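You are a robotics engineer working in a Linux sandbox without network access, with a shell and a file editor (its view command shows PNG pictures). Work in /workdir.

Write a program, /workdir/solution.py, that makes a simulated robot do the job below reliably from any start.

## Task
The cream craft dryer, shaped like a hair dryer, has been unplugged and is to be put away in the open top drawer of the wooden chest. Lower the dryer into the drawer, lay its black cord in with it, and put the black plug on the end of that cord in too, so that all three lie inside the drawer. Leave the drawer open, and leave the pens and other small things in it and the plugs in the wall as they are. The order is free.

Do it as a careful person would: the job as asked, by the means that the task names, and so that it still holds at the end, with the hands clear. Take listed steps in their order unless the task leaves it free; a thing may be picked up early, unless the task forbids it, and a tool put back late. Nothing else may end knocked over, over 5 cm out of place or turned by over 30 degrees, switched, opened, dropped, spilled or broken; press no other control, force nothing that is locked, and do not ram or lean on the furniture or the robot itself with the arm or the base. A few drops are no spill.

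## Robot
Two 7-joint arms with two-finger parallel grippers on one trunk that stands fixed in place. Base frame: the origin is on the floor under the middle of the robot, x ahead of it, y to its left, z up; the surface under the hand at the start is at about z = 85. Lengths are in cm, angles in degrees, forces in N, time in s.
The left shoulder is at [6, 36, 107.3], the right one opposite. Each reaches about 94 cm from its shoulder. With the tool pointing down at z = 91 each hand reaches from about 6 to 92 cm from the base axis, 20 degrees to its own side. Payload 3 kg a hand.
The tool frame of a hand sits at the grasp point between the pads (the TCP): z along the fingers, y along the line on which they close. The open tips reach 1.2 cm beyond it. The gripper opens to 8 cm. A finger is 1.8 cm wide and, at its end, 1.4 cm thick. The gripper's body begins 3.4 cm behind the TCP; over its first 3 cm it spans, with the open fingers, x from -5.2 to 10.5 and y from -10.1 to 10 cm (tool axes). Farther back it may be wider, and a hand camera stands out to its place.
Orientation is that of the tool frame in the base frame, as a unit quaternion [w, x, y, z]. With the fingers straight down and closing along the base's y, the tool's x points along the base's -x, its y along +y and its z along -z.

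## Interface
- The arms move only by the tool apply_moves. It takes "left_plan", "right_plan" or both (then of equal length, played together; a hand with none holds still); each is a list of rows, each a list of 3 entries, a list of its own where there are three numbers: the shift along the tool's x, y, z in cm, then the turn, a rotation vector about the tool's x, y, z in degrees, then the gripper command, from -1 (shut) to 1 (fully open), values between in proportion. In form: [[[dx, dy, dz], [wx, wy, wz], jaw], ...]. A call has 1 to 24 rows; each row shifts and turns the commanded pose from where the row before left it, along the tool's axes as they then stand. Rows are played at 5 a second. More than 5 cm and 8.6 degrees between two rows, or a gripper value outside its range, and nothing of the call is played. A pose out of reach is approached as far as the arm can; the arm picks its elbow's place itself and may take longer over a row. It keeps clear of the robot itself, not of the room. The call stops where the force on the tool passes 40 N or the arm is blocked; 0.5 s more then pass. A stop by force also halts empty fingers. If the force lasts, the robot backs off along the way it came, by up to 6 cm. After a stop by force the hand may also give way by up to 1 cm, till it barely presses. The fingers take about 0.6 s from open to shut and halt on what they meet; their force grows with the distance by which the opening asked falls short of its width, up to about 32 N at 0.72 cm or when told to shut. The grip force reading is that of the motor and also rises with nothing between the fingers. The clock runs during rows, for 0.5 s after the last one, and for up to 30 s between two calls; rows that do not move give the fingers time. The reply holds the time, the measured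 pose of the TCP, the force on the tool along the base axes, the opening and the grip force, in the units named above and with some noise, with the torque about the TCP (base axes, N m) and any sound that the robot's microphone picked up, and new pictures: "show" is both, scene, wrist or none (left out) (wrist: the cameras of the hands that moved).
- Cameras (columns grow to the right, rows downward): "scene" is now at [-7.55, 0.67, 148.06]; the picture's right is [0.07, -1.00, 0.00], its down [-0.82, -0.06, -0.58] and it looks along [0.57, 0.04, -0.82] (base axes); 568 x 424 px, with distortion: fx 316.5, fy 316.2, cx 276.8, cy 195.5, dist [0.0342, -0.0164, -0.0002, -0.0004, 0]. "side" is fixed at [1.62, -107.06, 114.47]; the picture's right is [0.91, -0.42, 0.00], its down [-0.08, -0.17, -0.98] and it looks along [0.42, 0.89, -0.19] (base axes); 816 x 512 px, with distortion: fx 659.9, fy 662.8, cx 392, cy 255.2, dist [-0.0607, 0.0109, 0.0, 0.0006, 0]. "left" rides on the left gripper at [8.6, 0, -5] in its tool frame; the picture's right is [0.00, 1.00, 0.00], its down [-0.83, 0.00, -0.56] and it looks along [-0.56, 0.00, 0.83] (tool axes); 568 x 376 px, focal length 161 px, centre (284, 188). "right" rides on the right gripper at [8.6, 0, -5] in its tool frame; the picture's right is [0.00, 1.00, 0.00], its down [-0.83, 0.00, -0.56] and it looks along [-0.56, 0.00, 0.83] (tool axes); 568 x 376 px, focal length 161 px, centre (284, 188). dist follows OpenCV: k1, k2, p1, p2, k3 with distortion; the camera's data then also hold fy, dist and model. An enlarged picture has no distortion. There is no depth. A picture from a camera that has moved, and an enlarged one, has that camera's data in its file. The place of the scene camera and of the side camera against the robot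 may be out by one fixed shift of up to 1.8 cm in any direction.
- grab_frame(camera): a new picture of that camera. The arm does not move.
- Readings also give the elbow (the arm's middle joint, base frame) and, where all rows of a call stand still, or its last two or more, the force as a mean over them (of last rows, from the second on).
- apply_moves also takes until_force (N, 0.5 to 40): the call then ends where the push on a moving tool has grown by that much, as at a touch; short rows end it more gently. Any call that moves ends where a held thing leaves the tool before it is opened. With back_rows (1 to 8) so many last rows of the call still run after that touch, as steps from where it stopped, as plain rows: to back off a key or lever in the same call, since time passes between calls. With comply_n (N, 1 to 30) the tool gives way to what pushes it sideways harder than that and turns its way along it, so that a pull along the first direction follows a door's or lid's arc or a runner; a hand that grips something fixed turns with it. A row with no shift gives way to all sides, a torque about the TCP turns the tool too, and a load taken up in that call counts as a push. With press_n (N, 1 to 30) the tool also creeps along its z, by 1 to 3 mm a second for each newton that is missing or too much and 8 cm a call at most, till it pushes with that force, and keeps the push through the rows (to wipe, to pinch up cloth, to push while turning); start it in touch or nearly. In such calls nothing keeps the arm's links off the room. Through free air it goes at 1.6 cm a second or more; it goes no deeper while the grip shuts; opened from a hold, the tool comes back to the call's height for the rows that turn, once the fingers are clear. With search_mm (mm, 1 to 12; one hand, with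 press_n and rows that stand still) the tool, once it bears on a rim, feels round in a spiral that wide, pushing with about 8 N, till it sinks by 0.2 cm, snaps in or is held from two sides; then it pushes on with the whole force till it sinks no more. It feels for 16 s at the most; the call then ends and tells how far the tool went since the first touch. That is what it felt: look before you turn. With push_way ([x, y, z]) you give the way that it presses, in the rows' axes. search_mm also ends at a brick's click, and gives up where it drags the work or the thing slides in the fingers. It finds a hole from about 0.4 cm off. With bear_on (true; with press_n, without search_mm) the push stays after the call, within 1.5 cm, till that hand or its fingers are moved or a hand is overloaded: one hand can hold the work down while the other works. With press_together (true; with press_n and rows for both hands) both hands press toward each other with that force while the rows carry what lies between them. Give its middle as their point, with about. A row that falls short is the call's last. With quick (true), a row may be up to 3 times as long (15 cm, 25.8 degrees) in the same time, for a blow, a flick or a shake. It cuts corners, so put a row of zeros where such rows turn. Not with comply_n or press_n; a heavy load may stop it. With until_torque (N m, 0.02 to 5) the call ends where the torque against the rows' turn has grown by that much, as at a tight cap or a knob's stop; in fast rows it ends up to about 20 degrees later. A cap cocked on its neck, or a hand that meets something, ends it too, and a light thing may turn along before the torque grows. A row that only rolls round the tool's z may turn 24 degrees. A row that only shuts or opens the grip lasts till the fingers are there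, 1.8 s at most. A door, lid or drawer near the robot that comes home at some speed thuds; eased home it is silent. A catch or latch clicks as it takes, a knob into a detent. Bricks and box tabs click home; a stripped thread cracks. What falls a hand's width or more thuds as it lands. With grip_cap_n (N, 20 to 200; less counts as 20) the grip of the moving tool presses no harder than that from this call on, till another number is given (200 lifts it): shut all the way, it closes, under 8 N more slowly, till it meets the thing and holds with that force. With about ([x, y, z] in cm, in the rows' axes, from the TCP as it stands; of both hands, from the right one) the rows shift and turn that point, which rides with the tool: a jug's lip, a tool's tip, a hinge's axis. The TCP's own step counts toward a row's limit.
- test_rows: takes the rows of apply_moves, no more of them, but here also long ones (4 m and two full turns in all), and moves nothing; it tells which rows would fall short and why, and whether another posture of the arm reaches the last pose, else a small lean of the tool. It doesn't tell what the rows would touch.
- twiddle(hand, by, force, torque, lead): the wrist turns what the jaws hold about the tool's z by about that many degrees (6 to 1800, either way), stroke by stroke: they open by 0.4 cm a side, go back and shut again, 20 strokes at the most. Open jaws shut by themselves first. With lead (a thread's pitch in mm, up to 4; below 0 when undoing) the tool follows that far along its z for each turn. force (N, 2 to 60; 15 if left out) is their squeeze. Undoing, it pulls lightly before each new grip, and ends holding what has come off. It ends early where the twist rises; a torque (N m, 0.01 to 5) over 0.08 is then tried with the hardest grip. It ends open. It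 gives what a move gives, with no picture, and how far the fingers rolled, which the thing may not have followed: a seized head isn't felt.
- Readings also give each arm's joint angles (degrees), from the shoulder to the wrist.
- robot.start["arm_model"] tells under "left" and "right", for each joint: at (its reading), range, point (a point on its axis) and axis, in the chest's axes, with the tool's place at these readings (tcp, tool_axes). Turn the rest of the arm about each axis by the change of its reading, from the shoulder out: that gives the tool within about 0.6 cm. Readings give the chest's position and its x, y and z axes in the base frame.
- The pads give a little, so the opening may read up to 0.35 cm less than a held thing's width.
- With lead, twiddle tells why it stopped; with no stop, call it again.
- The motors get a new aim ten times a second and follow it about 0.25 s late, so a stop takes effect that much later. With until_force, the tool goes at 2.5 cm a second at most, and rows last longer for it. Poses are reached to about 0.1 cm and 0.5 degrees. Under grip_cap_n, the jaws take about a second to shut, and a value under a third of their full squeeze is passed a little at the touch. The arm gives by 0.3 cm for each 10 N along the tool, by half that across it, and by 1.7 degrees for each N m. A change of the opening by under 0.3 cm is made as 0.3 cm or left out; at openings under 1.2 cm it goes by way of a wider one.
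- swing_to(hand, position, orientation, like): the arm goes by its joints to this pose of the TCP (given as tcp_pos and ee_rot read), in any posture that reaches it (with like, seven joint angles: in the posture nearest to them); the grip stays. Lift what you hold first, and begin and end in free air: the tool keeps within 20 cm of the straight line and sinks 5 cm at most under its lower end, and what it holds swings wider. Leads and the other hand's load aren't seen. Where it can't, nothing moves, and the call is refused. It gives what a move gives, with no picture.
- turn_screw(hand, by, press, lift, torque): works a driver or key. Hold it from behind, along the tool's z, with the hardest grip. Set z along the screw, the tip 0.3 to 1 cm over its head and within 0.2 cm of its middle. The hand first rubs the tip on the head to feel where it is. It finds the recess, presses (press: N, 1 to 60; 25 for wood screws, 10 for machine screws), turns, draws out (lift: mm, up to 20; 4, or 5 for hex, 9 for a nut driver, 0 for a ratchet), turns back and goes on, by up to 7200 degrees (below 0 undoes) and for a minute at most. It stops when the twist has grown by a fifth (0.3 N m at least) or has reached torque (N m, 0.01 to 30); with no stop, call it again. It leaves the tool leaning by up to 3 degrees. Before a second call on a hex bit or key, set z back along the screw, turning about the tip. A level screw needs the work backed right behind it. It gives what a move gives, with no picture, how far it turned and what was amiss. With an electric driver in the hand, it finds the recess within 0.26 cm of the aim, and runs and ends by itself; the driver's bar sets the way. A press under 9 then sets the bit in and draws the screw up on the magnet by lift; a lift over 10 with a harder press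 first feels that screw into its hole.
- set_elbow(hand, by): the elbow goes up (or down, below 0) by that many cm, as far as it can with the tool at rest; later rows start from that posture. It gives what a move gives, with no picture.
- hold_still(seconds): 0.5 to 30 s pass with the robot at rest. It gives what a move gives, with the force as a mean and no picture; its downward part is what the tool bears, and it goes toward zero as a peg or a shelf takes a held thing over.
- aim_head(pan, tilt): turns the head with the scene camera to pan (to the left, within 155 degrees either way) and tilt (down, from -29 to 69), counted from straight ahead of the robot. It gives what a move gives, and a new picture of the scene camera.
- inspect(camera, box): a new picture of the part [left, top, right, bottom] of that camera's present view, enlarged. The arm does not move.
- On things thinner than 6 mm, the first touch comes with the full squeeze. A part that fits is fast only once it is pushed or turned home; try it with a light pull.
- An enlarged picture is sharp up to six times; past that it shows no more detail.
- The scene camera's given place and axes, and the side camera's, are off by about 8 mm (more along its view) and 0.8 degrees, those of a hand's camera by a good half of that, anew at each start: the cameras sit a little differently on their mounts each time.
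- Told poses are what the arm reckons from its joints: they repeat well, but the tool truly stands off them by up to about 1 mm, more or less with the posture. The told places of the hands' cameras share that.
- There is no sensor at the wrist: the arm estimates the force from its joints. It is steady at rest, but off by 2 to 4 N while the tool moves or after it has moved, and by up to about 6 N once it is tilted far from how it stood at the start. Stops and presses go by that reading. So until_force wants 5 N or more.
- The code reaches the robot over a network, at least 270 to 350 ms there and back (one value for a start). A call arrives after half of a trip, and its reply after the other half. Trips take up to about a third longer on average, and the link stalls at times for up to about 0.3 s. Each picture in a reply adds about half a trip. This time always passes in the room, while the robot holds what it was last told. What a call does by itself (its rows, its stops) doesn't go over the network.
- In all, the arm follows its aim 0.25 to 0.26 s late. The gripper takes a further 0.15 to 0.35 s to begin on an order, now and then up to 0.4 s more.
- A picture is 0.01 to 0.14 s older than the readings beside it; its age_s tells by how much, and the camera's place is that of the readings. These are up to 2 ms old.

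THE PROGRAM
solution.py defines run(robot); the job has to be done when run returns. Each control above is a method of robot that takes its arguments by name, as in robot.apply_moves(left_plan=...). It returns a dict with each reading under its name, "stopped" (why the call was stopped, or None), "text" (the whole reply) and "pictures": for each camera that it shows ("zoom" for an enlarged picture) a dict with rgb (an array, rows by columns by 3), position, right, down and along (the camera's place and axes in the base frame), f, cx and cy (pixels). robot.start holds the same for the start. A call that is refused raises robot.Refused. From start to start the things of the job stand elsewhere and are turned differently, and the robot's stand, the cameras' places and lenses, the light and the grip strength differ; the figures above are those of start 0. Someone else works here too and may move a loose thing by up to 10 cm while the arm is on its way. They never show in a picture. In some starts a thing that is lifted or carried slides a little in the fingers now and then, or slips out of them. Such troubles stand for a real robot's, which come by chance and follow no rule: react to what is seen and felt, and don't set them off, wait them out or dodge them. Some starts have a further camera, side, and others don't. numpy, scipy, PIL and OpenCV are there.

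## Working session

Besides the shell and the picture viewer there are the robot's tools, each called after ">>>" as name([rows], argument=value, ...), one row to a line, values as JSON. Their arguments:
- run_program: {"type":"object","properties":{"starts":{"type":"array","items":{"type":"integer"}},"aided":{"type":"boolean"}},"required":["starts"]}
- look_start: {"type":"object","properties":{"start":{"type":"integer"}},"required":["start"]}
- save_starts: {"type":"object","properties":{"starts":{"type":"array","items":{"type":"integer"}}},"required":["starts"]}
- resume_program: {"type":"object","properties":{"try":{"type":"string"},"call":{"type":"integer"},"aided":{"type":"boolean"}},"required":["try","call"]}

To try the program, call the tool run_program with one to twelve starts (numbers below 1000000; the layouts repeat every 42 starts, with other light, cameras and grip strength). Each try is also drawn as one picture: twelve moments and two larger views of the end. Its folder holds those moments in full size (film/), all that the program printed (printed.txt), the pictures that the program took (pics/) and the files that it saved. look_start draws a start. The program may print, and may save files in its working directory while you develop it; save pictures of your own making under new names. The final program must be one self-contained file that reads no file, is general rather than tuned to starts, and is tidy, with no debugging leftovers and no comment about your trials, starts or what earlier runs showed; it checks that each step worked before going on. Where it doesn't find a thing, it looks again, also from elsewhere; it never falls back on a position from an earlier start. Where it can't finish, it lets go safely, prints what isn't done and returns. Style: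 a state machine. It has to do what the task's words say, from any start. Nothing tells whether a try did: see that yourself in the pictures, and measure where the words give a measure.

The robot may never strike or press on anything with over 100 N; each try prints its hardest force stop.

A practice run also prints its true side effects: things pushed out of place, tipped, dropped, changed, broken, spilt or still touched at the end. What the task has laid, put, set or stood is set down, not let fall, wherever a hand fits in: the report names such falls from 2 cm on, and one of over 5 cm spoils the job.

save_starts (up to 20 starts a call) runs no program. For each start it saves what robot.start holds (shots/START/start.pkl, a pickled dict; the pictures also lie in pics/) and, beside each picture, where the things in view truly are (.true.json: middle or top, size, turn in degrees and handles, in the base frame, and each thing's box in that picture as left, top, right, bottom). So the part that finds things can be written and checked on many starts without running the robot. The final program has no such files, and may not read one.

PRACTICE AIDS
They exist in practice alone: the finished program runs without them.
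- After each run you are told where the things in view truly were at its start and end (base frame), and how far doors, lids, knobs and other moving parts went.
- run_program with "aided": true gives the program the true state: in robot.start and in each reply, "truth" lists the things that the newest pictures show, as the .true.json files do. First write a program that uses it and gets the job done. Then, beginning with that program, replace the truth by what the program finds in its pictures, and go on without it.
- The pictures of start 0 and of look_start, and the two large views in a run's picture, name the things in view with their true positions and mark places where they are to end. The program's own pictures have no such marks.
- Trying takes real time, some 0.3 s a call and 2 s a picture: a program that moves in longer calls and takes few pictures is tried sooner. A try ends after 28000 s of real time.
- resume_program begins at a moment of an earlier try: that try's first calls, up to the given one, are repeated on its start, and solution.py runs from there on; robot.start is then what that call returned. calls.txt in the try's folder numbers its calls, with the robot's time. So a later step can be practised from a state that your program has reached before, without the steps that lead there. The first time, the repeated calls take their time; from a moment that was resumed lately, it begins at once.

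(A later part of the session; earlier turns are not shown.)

>>> run_program(starts=[168,171,172,174,177,180,181,183,187,190,195,199], aided=false)

```text
start 168: the program ran to its end; ended at 133 s after 55 calls; force stops 0; side effects: none; picture: runs/044_start168/film.png
truly, at the start (base frame, cm): craft dryer middle [77.5, -15.1, 90.9], turned 0.0 degrees; top craft chest drawer inside top [49.2, 10.0, 63.6], turned -90.0 degrees; craft dryer cord middle [58.2, -11.3, 84.8]; craft dryer plug middle [56.4, 14.1, 87.1], turned 18.0 degrees; light box power button middle [63.8, -24.5, 87.2], slid to -0.0 (shut 0.0, open 0.2); dryer switch middle [73.8, -17.8, 91.5], slid to 0.0 (shut 0.0, open 1.4); desk lamp middle [80.9, 40.0, 107.8], turned -90.0 degrees; light box middle [77.8, -8.0, 86.1], turned -90.0 degrees; rubber stamp middle [65.0, 50.0, 88.9], turned 0.0 degrees; desk lamp switch middle [88.1, 35.3, 87.2], slid to -0.0 (shut 0.0, open 0.2); eraser middle [51.9, -17.1, 64.1], turned -91.0 degrees; desk lamp plug middle [103.8, 16.0, 100.0], turned -90.0 degrees
truly, at the end (base frame, cm): craft dryer middle [50.1, -13.1, 67.1], turned -3.0 degrees; top craft chest drawer inside top [49.2, 10.0, 63.6], turned -90.0 degrees; craft dryer cord middle [47.4, 4.2, 65.0]; craft dryer plug middle [50.9, 34.6, 65.4], turned 22.0 degrees; rubber stamp middle [65.0, 50.0, 88.9], turned 0.0 degrees
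truly, parts that move: light box power button slides from 0 (shut) to 2 (open) mm: -0 at the start, -0 to -0 on the way, -0 at the end; dryer switch slides from 0 (shut) to 14 (open) mm: 0 at the start, 0 to 0 on the way, -0 at the end; desk lamp switch slides from 0 (shut) to 2 (open) mm: -0 at the start, -0 to -0 on the way, -0 at the end; top craft chest drawer slides from 0 (shut) to 393 (open) mm: 300 at the start, 300 to 300 on the way, 300 at the end; middle craft chest drawer slides from 0 (shut) to 393 (open) mm: 0 at the start, 0 to 0 on the way, 0 at the end
Done: the dryer, its cord and its plug lie inside the drawer.

start 171: the program ran to its end; ended at 134 s after 58 calls; force stops 0; side effects: none; picture: runs/044_start171/film.png
truly, at the start (base frame, cm): craft dryer middle [77.5, -10.1, 90.9], turned 0.0 degrees; top craft chest drawer inside top [49.2, 15.0, 63.6], turned -90.0 degrees; craft dryer cord middle [58.2, 4.8, 84.9]; craft dryer plug middle [58.6, 25.4, 87.0], turned 161.0 degrees; light box power button middle [63.8, -19.5, 87.2], slid to -0.0 (shut 0.0, open 0.2); dryer switch middle [73.8, -12.8, 91.5], slid to 0.0 (shut 0.0, open 1.4); light box middle [77.8, -3.0, 86.1], turned -90.0 degrees; rubber stamp middle [65.0, 55.0, 88.9], turned 0.0 degrees; desk lamp middle [80.9, 45.0, 107.8], turned -90.0 degrees
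truly, at the end (base frame, cm): craft dryer middle [49.2, -7.6, 67.2], turned 0.0 degrees; top craft chest drawer inside top [49.2, 15.0, 63.6], turned -90.0 degrees; craft dryer cord middle [38.3, 10.9, 64.3]; craft dryer plug middle [48.1, 37.3, 65.6], turned -167.0 degrees; rubber stamp middle [65.0, 55.0, 88.9], turned 0.0 degrees; pencil middle [39.5, 39.6, 63.9], turned -118.0 degrees
truly, parts that move: light box power button slides from 0 (shut) to 2 (open) mm: -0 at the start, -0 to -0 on the way, -0 at the end; dryer switch slides from 0 (shut) to 14 (open) mm: 0 at the start, 0 to 0 on the way, 0 at the end; top craft chest drawer slides from 0 (shut) to 393 (open) mm: 300 at the start, 300 to 300 on the way, 300 at the end; desk lamp switch slides from 0 (shut) to 2 (open) mm: -0 at the start, -0 to -0 on the way, -0 at the end; middle craft chest drawer slides from 0 (shut) to 393 (open) mm: 0 at the start, 0 to 0 on the way, 0 at the end
Done: the dryer, its cord and its plug lie inside the drawer.

start 172: the program ran to its end; ended at 139 s after 56 calls; force stops 0; side effects: none; picture: runs/044_start172/film.png
truly, at the start (base frame, cm): craft dryer middle [77.5, -5.1, 90.9], turned 0.0 degrees; top craft chest drawer inside top [49.2, 20.0, 63.6], turned -90.0 degrees; craft dryer cord middle [56.4, 3.4, 81.4]; craft dryer plug middle [56.4, 33.6, 86.9], turned -14.0 degrees; dryer switch middle [73.8, -7.8, 91.5], slid to 0.0 (shut 0.0, open 1.4); light box power button middle [63.8, -14.5, 87.2], slid to -0.0 (shut 0.0, open 0.2); light box middle [77.8, 2.0, 86.1], turned -90.0 degrees; desk fan vanes middle [81.1, -49.0, 111.5], turned to 0.0 degrees (shut 0.0, open 180.0); desk fan speed dial middle [78.3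, -49.0, 89.7], turned to 0.0 degrees (shut 0.0, open 120.0); light box plug middle [103.8, -14.0, 100.0], turned -90.0 degrees; desk fan middle [85.3, -49.0, 104.9], turned -90.0 degrees; light box cord middle [100.0, -9.0, 87.8]; rubber stamp middle [65.0, 60.0, 88.9], turned 0.0 degrees; eraser middle [51.9, -7.1, 64.1], turned -91.0 degrees; desk lamp middle [80.9, 50.0, 107.8], turned -90.0 degrees
truly, at the end (base frame, cm): craft dryer middle [49.6, -3.7, 67.2], turned 1.0 degrees; top craft chest drawer inside top [49.2, 20.0, 63.6], turned -90.0 degrees; craft dryer cord middle [43.9, 13.1, 66.2]; craft dryer plug middle [48.9, 46.0, 65.3], turned 35.0 degrees; rubber stamp middle [65.0, 60.0, 88.9], turned 0.0 degrees; pencil middle [40.5, 41.2, 63.9], turned -121.0 degrees
truly, parts that move: dryer switch slides from 0 (shut) to 14 (open) mm: 0 at the start, 0 to 0 on the way, 0 at the end; light box power button slides from 0 (shut) to 2 (open) mm: -0 at the start, -0 to -0 on the way, -0 at the end; desk fan vanes turns from 0 (shut) to 180 (open) degrees: 0 at the start, 0 to 0 on the way, 0 at the end; desk fan speed dial turns from 0 (shut) to 120 (open) degrees: 0 at the start, 0 to 0 on the way, 0 at the end; top craft chest drawer slides from 0 (shut) to 393 (open) mm: 300 at the start, 300 to 300 on the way, 300 at the end; desk lamp switch slides from 0 (shut) to 2 (open) mm: -0 at the start, -0 to -0 on the way, -0 at the end
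Done: the dryer, its cord and its plug lie inside the drawer.

start 174: the program ran to its end; ended at 152 s after 61 calls; force stops 0; side effects: none; picture: runs/044_start174/film.png
truly, at the start (base frame, cm): craft dryer middle [77.5, -10.1, 90.9], turned 0.0 degrees; top craft chest drawer inside top [49.2, 15.0, 63.6], turned -90.0 degrees; craft dryer cord middle [73.5, 5.7, 87.2]; craft dryer plug middle [84.7, 28.4, 86.9], turned 86.0 degrees; dryer switch middle [73.8, -12.8, 91.5], slid to 0.0 (shut 0.0, open 1.4); light box power button middle [63.8, -19.5, 87.2], slid to -0.0 (shut 0.0, open 0.2); light box middle [77.8, -3.0, 86.1], turned -90.0 degrees; rubber stamp middle [65.0, 55.0, 88.9], turned 0.0 degrees; desk lamp middle [80.9, 45.0, 107.8], turned -90.0 degrees; light box plug middle [103.8, -19.0, 100.0], turned -90.0 degrees; desk fan vanes middle [81.1, -54.0, 111.5], turned to 0.0 degrees (shut 0.0, open 180.0); light box cord middle [100.0, -14.0, 87.8]; desk lamp switch middle [88.1, 40.3, 87.2], slid to -0.0 (shut 0.0, open 0.2)
truly, at the end (base frame, cm): craft dryer middle [49.6, -7.8, 67.2], turned 0.0 degrees; top craft chest drawer inside top [49.2, 15.0, 63.6], turned -90.0 degrees; craft dryer cord middle [43.4, 10.3, 64.5]; craft dryer plug middle [48.4, 38.4, 65.5], turned 94.0 degrees; rubber stamp middle [65.0, 55.0, 88.9], turned 0.0 degrees
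truly, parts that move: dryer switch slides from 0 (shut) to 14 (open) mm: 0 at the start, 0 to 0 on the way, 0 at the end; light box power button slides from 0 (shut) to 2 (open) mm: -0 at the start, -0 to -0 on the way, -0 at the end; desk fan vanes turns from 0 (shut) to 180 (open) degrees: 0 at the start, 0 to 0 on the way, 0 at the end; desk lamp switch slides from 0 (shut) to 2 (open) mm: -0 at the start, -0 to -0 on the way, -0 at the end; top craft chest drawer slides from 0 (shut) to 393 (open) mm: 300 at the start, 300 to 300 on the way, 300 at the end; middle craft chest drawer slides from 0 (shut) to 393 (open) mm: 0 at the start, 0 to 0 on the way, 0 at the end
Done: the dryer, its cord and its plug lie inside the drawer.

start 177: the program ran to its end; ended at 136 s after 55 calls; force stops 0; side effects: none; picture: runs/044_start177/film.png
truly, at the start (base frame, cm): craft dryer middle [77.5, -10.1, 90.9], turned 0.0 degrees; top craft chest drawer inside top [49.2, 15.0, 63.6], turned -90.0 degrees; craft dryer cord middle [62.7, -2.1, 86.9]; craft dryer plug middle [76.8, 26.2, 87.0], turned -1.0 degrees; dryer switch middle [73.8, -12.8, 91.5], slid to 0.0 (shut 0.0, open 1.4); light box power button middle [63.8, -19.5, 87.2], slid to -0.0 (shut 0.0, open 0.2); light box middle [77.8, -3.0, 86.1], turned -90.0 degrees; rubber stamp middle [65.0, 55.0, 88.9], turned 0.0 degrees; light box plug middle [103.8, -19.0, 100.0], turned -90.0 degrees; light box cord middle [100.0, -14.0, 87.8]; desk lamp middle [80.9, 45.0, 107.8], turned -90.0 degrees; top craft chest drawer middle [42.5, 15.0, 68.1], slid to 30.0 (shut 0.0, open 39.3); desk lamp switch middle [88.1, 40.3, 87.2], slid to -0.0 (shut 0.0, open 0.2); art brush middle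 [61.3, 23.5, 64.0], turned -89.0 degrees; desk fan vanes middle [81.1, -54.0, 111.5], turned to 0.0 degrees (shut 0.0, open 180.0)
truly, at the end (base frame, cm): craft dryer middle [49.3, -7.7, 67.2], turned 0.0 degrees; top craft chest drawer inside top [49.2, 15.0, 63.6], turned -90.0 degrees; craft dryer cord middle [44.4, 8.2, 64.8]; craft dryer plug middle [50.1, 41.0, 65.5], turned 56.0 degrees; rubber stamp middle [65.0, 55.0, 88.9], turned 0.0 degrees
truly, parts that move: dryer switch slides from 0 (shut) to 14 (open) mm: 0 at the start, 0 to 0 on the way, 0 at the end; light box power button slides from 0 (shut) to 2 (open) mm: -0 at the start, -0 to -0 on the way, -0 at the end; top craft chest drawer slides from 0 (shut) to 393 (open) mm: 300 at the start, 300 to 300 on the way, 300 at the end; desk lamp switch slides from 0 (shut) to 2 (open) mm: -0 at the start, -0 to -0 on the way, -0 at the end; desk fan vanes turns from 0 (shut) to 180 (open) degrees: 0 at the start, 0 to 0 on the way, 0 at the end
Done: the dryer, its cord and its plug lie inside the drawer.

start 180: the program ran to its end; ended at 132 s after 55 calls; force stops 0; side effects: none; picture: runs/044_start180/film.png
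truly, at the start (base frame, cm): craft dryer middle [82.5, -10.1, 90.9], turned 0.0 degrees; top craft chest drawer inside top [54.2, 15.0, 63.6], turned -90.0 degrees; craft dryer cord middle [63.4, 4.2, 85.0]; craft dryer plug middle [69.9, 27.6, 87.1], turned -139.0 degrees; light box power button middle [68.8, -19.5, 87.2], slid to -0.0 (shut 0.0, open 0.2); dryer switch middle [78.8, -12.8, 91.5], slid to 0.0 (shut 0.0, open 1.4); light box middle [82.8, -3.0, 86.1], turned -90.0 degrees; desk fan vanes middle [86.1, -54.0, 111.5], turned to 0.0 degrees (shut 0.0, open 180.0); top craft chest drawer middle [47.5, 15.0, 68.1], slid to 30.0 (shut 0.0, open 39.3); desk fan speed dial middle [83.3, -54.0, 89.7], turned to 0.0 degrees (shut 0.0, open 120.0); desk fan middle [90.3, -54.0, 104.9], turned -90.0 degrees; rubber stamp middle [70.0, 55.0, 88.9], turned 0.0 degrees; pencil middle [45.5, 36.2, 63.9], turned -121.0 degrees; light box plug middle [108.8, -19.0, 100.0], turned -90.0 degrees
truly, at the end (base frame, cm): craft dryer middle [54.3, -8.1, 67.2], turned 0.0 degrees; top craft chest drawer inside top [54.2, 15.0, 63.6], turned -90.0 degrees; craft dryer cord middle [43.0, 9.2, 65.6]; craft dryer plug middle [55.8, 37.3, 65.1], turned -117.0 degrees; rubber stamp middle [70.0, 55.0, 88.9], turned 0.0 degrees
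truly, parts that move: light box power button slides from 0 (shut) to 2 (open) mm: -0 at the start, -0 to -0 on the way, -0 at the end; dryer switch slides from 0 (shut) to 14 (open) mm: 0 at the start, 0 to 0 on the way, 0 at the end; desk fan vanes turns from 0 (shut) to 180 (open) degrees: 0 at the start, 0 to 0 on the way, 0 at the end; top craft chest drawer slides from 0 (shut) to 393 (open) mm: 300 at the start, 300 to 300 on the way, 300 at the end; desk fan speed dial turns from 0 (shut) to 120 (open) degrees: 0 at the start, 0 to 0 on the way, 0 at the end; desk lamp switch slides from 0 (shut) to 2 (open) mm: -0 at the start, -0 to -0 on the way, -0 at the end
Done: the dryer, its cord and its plug lie inside the drawer.

start 181: the program ran to its end; ended at 152 s after 64 calls; force stops 0; side effects: none; picture: runs/044_start181/film.png
truly, at the start (base frame, cm): craft dryer middle [77.5, -15.1, 90.9], turned 0.0 degrees; top craft chest drawer inside top [49.2, 10.0, 63.6], turned -90.0 degrees; craft dryer cord middle [75.7, 2.3, 87.3]; craft dryer plug middle [87.2, 27.3, 86.9], turned 89.0 degrees; light box power button middle [63.8, -24.5, 87.2], slid to -0.0 (shut 0.0, open 0.2); dryer switch middle [73.8, -17.8, 91.5], slid to 0.0 (shut 0.0, open 1.4); light box middle [77.8, -8.0, 86.1], turned -90.0 degrees; rubber stamp middle [65.0, 50.0, 88.9], turned 0.0 degrees; desk lamp middle [80.9, 40.0, 107.8], turned -90.0 degrees; eraser middle [51.9, -17.1, 64.1], turned -91.0 degrees
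truly, at the end (base frame, cm): craft dryer middle [49.4, -12.7, 67.2], turned 1.0 degrees; top craft chest drawer inside top [49.2, 10.0, 63.6], turned -90.0 degrees; craft dryer cord middle [42.6, 5.6, 64.6]; craft dryer plug middle [48.5, 32.9, 65.5], turned 102.0 degrees; rubber stamp middle [65.0, 50.0, 88.9], turned 0.0 degrees
truly, parts that move: light box power button slides from 0 (shut) to 2 (open) mm: -0 at the start, -0 to -0 on the way, -0 at the end; dryer switch slides from 0 (shut) to 14 (open) mm: 0 at the start, 0 to 0 on the way, 0 at the end; top craft chest drawer slides from 0 (shut) to 393 (open) mm: 300 at the start, 300 to 300 on the way, 300 at the end; desk lamp switch slides from 0 (shut) to 2 (open) mm: -0 at the start, -0 to -0 on the way, -0 at the end; middle craft chest drawer slides from 0 (shut) to 393 (open) mm: 0 at the start, 0 to 0 on the way, 0 at the end
Done: the dryer, its cord and its plug lie inside the drawer.

start 183: the program ran to its end; ended at 137 s after 57 calls; force stops 0; side effects: none; picture: runs/044_start183/film.png
truly, at the start (base frame, cm): craft dryer middle [77.5, -10.1, 90.9], turned 0.0 degrees; top craft chest drawer inside top [49.2, 15.0, 63.6], turned -90.0 degrees; craft dryer cord middle [61.9, 3.8, 86.8]; craft dryer plug middle [75.7, 29.9, 87.1], turned -114.0 degrees; dryer switch middle [73.8, -12.8, 91.5], slid to 0.0 (shut 0.0, open 1.4); light box power button middle [63.8, -19.5, 87.2], slid to -0.0 (shut 0.0, open 0.2); rubber stamp middle [65.0, 55.0, 88.9], turned 0.0 degrees; light box middle [77.8, -3.0, 86.1], turned -90.0 degrees; desk lamp middle [80.9, 45.0, 107.8], turned -90.0 degrees; desk fan vanes middle [81.1, -54.0, 111.5], turned to 0.0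 degrees (shut 0.0, open 180.0); light box plug middle [103.8, -19.0, 100.0], turned -90.0 degrees; desk fan speed dial middle [78.3, -54.0, 89.7], turned to 0.0 degrees (shut 0.0, open 120.0); desk fan middle [85.3, -54.0, 104.9], turned -90.0 degrees; desk lamp switch middle [88.1, 40.3, 87.2], slid to -0.0 (shut 0.0, open 0.2); light box cord middle [100.0, -14.0, 87.8]
truly, at the end (base frame, cm): craft dryer middle [49.0, -7.3, 67.2], turned 0.0 degrees; top craft chest drawer inside top [49.2, 15.0, 63.6], turned -90.0 degrees; craft dryer cord middle [36.5, 9.4, 64.6]; craft dryer plug middle [49.3, 38.9, 65.7], turned -108.0 degrees; rubber stamp middle [65.0, 55.0, 88.9], turned 0.0 degrees
truly, parts that move: dryer switch slides from 0 (shut) to 14 (open) mm: 0 at the start, 0 to 0 on the way, 0 at the end; light box power button slides from 0 (shut) to 2 (open) mm: -0 at the start, -0 to -0 on the way, -0 at the end; desk fan vanes turns from 0 (shut) to 180 (open) degrees: 0 at the start, 0 to 0 on the way, 0 at the end; desk fan speed dial turns from 0 (shut) to 120 (open) degrees: 0 at the start, 0 to 0 on the way, 0 at the end; desk lamp switch slides from 0 (shut) to 2 (open) mm: -0 at the start, -0 to -0 on the way, -0 at the end; top craft chest drawer slides from 0 (shut) to 393 (open) mm: 300 at the start, 300 to 300 on the way, 300 at the end; middle craft chest drawer slides from 0 (shut) to 393 (open) mm: 0 at the start, 0 to 0 on the way, 0 at the end
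Done: the dryer, its cord and its plug lie inside the drawer.

start 187: the program ran to its end; ended at 157 s after 62 calls; force stops 0; side effects: none; picture: runs/044_start187/film.png
truly, at the start (base frame, cm): craft dryer middle [77.5, -5.1, 90.9], turned 0.0 degrees; top craft chest drawer inside top [49.2, 20.0, 63.6], turned -90.0 degrees; craft dryer cord middle [67.2, 10.0, 87.5]; craft dryer plug middle [86.8, 34.9, 87.1], turned -102.0 degrees; light box power button middle [63.8, -14.5, 87.2], slid to -0.0 (shut 0.0, open 0.2); dryer switch middle [73.8, -7.8, 91.5], slid to 0.0 (shut 0.0, open 1.4); rubber stamp middle [65.0, 60.0, 88.9], turned 0.0 degrees; light box middle [77.8, 2.0, 86.1], turned -90.0 degrees; desk fan vanes middle [81.1, -49.0, 111.5], turned to 0.0 degrees (shut 0.0, open 180.0); top craft chest drawer middle [42.5, 20.0, 68.1], slid to 30.0 (shut 0.0, open 39.3); pencil middle [40.5, 41.2, 63.9], turned -121.0 degrees
truly, at the end (base frame, cm): craft dryer middle [49.2, -2.4, 67.2], turned 0.0 degrees; top craft chest drawer inside top [49.2, 20.0, 63.6], turned -90.0 degrees; craft dryer cord middle [37.2, 14.5, 64.9]; craft dryer plug middle [50.8, 44.6, 65.7], turned -91.0 degrees; rubber stamp middle [65.0, 60.0, 88.9], turned 0.0 degrees; pencil middle [40.5, 41.2, 63.9], turned -121.0 degrees
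truly, parts that move: light box power button slides from 0 (shut) to 2 (open) mm: -0 at the start, -0 to -0 on the way, -0 at the end; dryer switch slides from 0 (shut) to 14 (open) mm: 0 at the start, 0 to 0 on the way, 0 at the end; desk fan vanes turns from 0 (shut) to 180 (open) degrees: 0 at the start, 0 to 0 on the way, 0 at the end; top craft chest drawer slides from 0 (shut) to 393 (open) mm: 300 at the start, 300 to 300 on the way, 300 at the end; desk lamp switch slides from 0 (shut) to 2 (open) mm: -0 at the start, -0 to -0 on the way, -0 at the end; middle craft chest drawer slides from 0 (shut) to 393 (open) mm: 0 at the start, 0 to 0 on the way, 0 at the end
Done: the dryer, its cord and its plug lie inside the drawer.

start 190: the program ran to its end; ended at 139 s after 57 calls; force stops 0; side effects: none; picture: runs/044_start190/film.png
truly, at the start (base frame, cm): craft dryer middle [77.5, -10.1, 90.9], turned 0.0 degrees; top craft chest drawer inside top [49.2, 15.0, 63.6], turned -90.0 degrees; craft dryer cord middle [57.1, -3.9, 82.7]; craft dryer plug middle [56.7, 14.2, 86.9], turned -171.0 degrees; light box power button middle [63.8, -19.5, 87.2], slid to -0.0 (shut 0.0, open 0.2); dryer switch middle [73.8, -12.8, 91.5], slid to 0.0 (shut 0.0, open 1.4); desk lamp middle [80.9, 45.0, 107.8], turned -90.0 degrees; rubber stamp middle [65.0, 55.0, 88.9], turned 0.0 degrees; light box middle [77.8, -3.0, 86.1], turned -90.0 degrees; desk lamp switch middle [88.1, 40.3, 87.2], slid to -0.0 (shut 0.0, open 0.2)
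truly, at the end (base frame, cm): craft dryer middle [49.4, -7.3, 67.2], turned -1.0 degrees; top craft chest drawer inside top [49.2, 15.0, 63.6], turned -90.0 degrees; craft dryer cord middle [41.1, 10.1, 65.7]; craft dryer plug middle [50.6, 39.8, 65.6], turned -120.0 degrees; rubber stamp middle [65.0, 55.0, 88.9], turned 0.0 degrees
truly, parts that move: light box power button slides from 0 (shut) to 2 (open) mm: -0 at the start, -0 to -0 on the way, -0 at the end; dryer switch slides from 0 (shut) to 14 (open) mm: 0 at the start, 0 to 0 on the way, 0 at the end; desk lamp switch slides from 0 (shut) to 2 (open) mm: -0 at the start, -0 to -0 on the way, -0 at the end; top craft chest drawer slides from 0 (shut) to 393 (open) mm: 300 at the start, 300 to 300 on the way, 300 at the end
Done: the dryer, its cord and its plug lie inside the drawer.

start 195: the program ran to its end; ended at 134 s after 55 calls; force stops 0; side effects: none; picture: runs/044_start195/film.png
truly, at the start (base frame, cm): craft dryer middle [77.5, -5.1, 90.9], turned 0.0 degrees; top craft chest drawer inside top [49.2, 20.0, 63.6], turned -90.0 degrees; craft dryer cord middle [63.9, 14.3, 86.9]; craft dryer plug middle [59.9, 41.6, 86.9], turned 92.0 degrees; rubber stamp middle [65.0, 60.0, 88.9], turned 0.0 degrees; desk lamp middle [80.9, 50.0, 107.8], turned -90.0 degrees; desk fan vanes middle [81.1, -49.0, 111.5], turned to 0.0 degrees (shut 0.0, open 180.0); desk fan speed dial middle [78.3, -49.0, 89.7], turned to 0.0 degrees (shut 0.0, open 120.0)
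truly, at the end (base frame, cm): craft dryer middle [48.4, -2.6, 67.2], turned 0.0 degrees; top craft chest drawer inside top [49.2, 20.0, 63.6], turned -90.0 degrees; craft dryer cord middle [43.8, 17.3, 64.0]; craft dryer plug middle [48.5, 43.5, 65.5], turned 96.0 degrees; rubber stamp middle [65.0, 60.0, 88.9], turned 0.0 degrees; pencil middle [40.5, 41.2, 63.9], turned -121.0 degrees
truly, parts that move: desk fan vanes turns from 0 (shut) to 180 (open) degrees: 0 at the start, 0 to 0 on the way, 0 at the end; desk fan speed dial turns from 0 (shut) to 120 (open) degrees: 0 at the start, 0 to 0 on the way, 0 at the end; light box power button slides from 0 (shut) to 2 (open) mm: -0 at the start, -0 to -0 on the way, -0 at the end; dryer switch slides from 0 (shut) to 14 (open) mm: 0 at the start, 0 to 0 on the way, 0 at the end; top craft chest drawer slides from 0 (shut) to 393 (open) mm: 300 at the start, 300 to 300 on the way, 300 at the end; desk lamp switch slides from 0 (shut) to 2 (open) mm: -0 at the start, -0 to -0 on the way, -0 at the end; middle craft chest drawer slides from 0 (shut) to 393 (open) mm: 0 at the start, 0 to 0 on the way, 0 at the end
Done: the dryer, its cord and its plug lie inside the drawer.

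start 199: the program ran to its end; ended at 185 s after 75 calls; force stops 0; side effects: none; picture: runs/044_start199/film.png
truly, at the start (base frame, cm): craft dryer middle [82.5, -10.1, 90.9], turned 0.0 degrees; top craft chest drawer inside top [54.2, 15.0, 63.6], turned -90.0 degrees; craft dryer cord middle [77.3, 8.6, 87.1]; craft dryer plug middle [90.4, 30.8, 87.0], turned -171.0 degrees; rubber stamp middle [70.0, 55.0, 88.9], turned 0.0 degrees; desk lamp middle [85.9, 45.0, 107.8], turned -90.0 degrees; desk lamp switch middle [93.1, 40.3, 87.2], slid to -0.0 (shut 0.0, open 0.2); light box middle [82.8, -3.0, 86.1], turned -90.0 degrees; art brush middle [66.3, 23.5, 64.0], turned -89.0 degrees; top craft chest drawer middle [47.5, 15.0, 68.1], slid to 30.0 (shut 0.0, open 39.3)
truly, at the end (base frame, cm): craft dryer middle [54.1, -7.3, 67.2], turned 1.0 degrees; top craft chest drawer inside top [54.2, 15.0, 63.6], turned -90.0 degrees; craft dryer cord middle [45.5, 11.0, 64.2]; craft dryer plug middle [53.3, 38.5, 65.5], turned -141.0 degrees; rubber stamp middle [70.0, 55.0, 88.9], turned 0.0 degrees
truly, parts that move: desk lamp switch slides from 0 (shut) to 2 (open) mm: -0 at the start, -0 to -0 on the way, -0 at the end; top craft chest drawer slides from 0 (shut) to 393 (open) mm: 300 at the start, 300 to 300 on the way, 300 at the end; light box power button slides from 0 (shut) to 2 (open) mm: -0 at the start, -0 to -0 on the way, -0 at the end; dryer switch slides from 0 (shut) to 14 (open) mm: 0 at the start, 0 to 0 on the way, 0 at the end; middle craft chest drawer slides from 0 (shut) to 393 (open) mm: 0 at the start, 0 to 0 on the way, 0 at the end
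Done: the dryer, its cord and its plug lie inside the drawer.
```

```bash
cd /workdir; ls runs/044_start168/film; cat > dev/endfilm.py <<'E'
import sys,glob,json,re
from PIL import Image,ImageDraw
ds=sorted(glob.glob(f'/workdir/runs/{sys.argv[1]}_start*'),key=lambda d:int(d.split('start')[-1]))
W,H=480,250
out=Image.new('RGB',(W*3,H*((len(ds)+2)//3)))
for i,d in enumerate(ds):
    f=sorted(x for x in glob.glob(d+'/film/*.png'))
    f=[x for x in f if 'end' not in x.split('/')[-1]] or f
    im=Image.open(f[-1]).convert('RGB'); w,h=im.size
    im=im.crop((int(w*.17),int(h*.36),int(w*.83),int(h*.36+w*.66*H/W))).resize((W,H),Image.LANCZOS)
    ImageDraw.Draw(im).text((3,3),d.split('_')[-1],fill=(255,255,0))
    out.paste(im,(i%3*W,i//3*H))
out.save(sys.argv[2])
E
python3 dev/endfilm.py 044 dev/end044.png
```

```text
00_0s.png
01_12s.png
02_23s.png
03_29s.png
04_42s.png
05_55s.png
06_70s.png
07_92s.png
08_105s.png
09_111s.png
10_124s.png
11_133s.png
```

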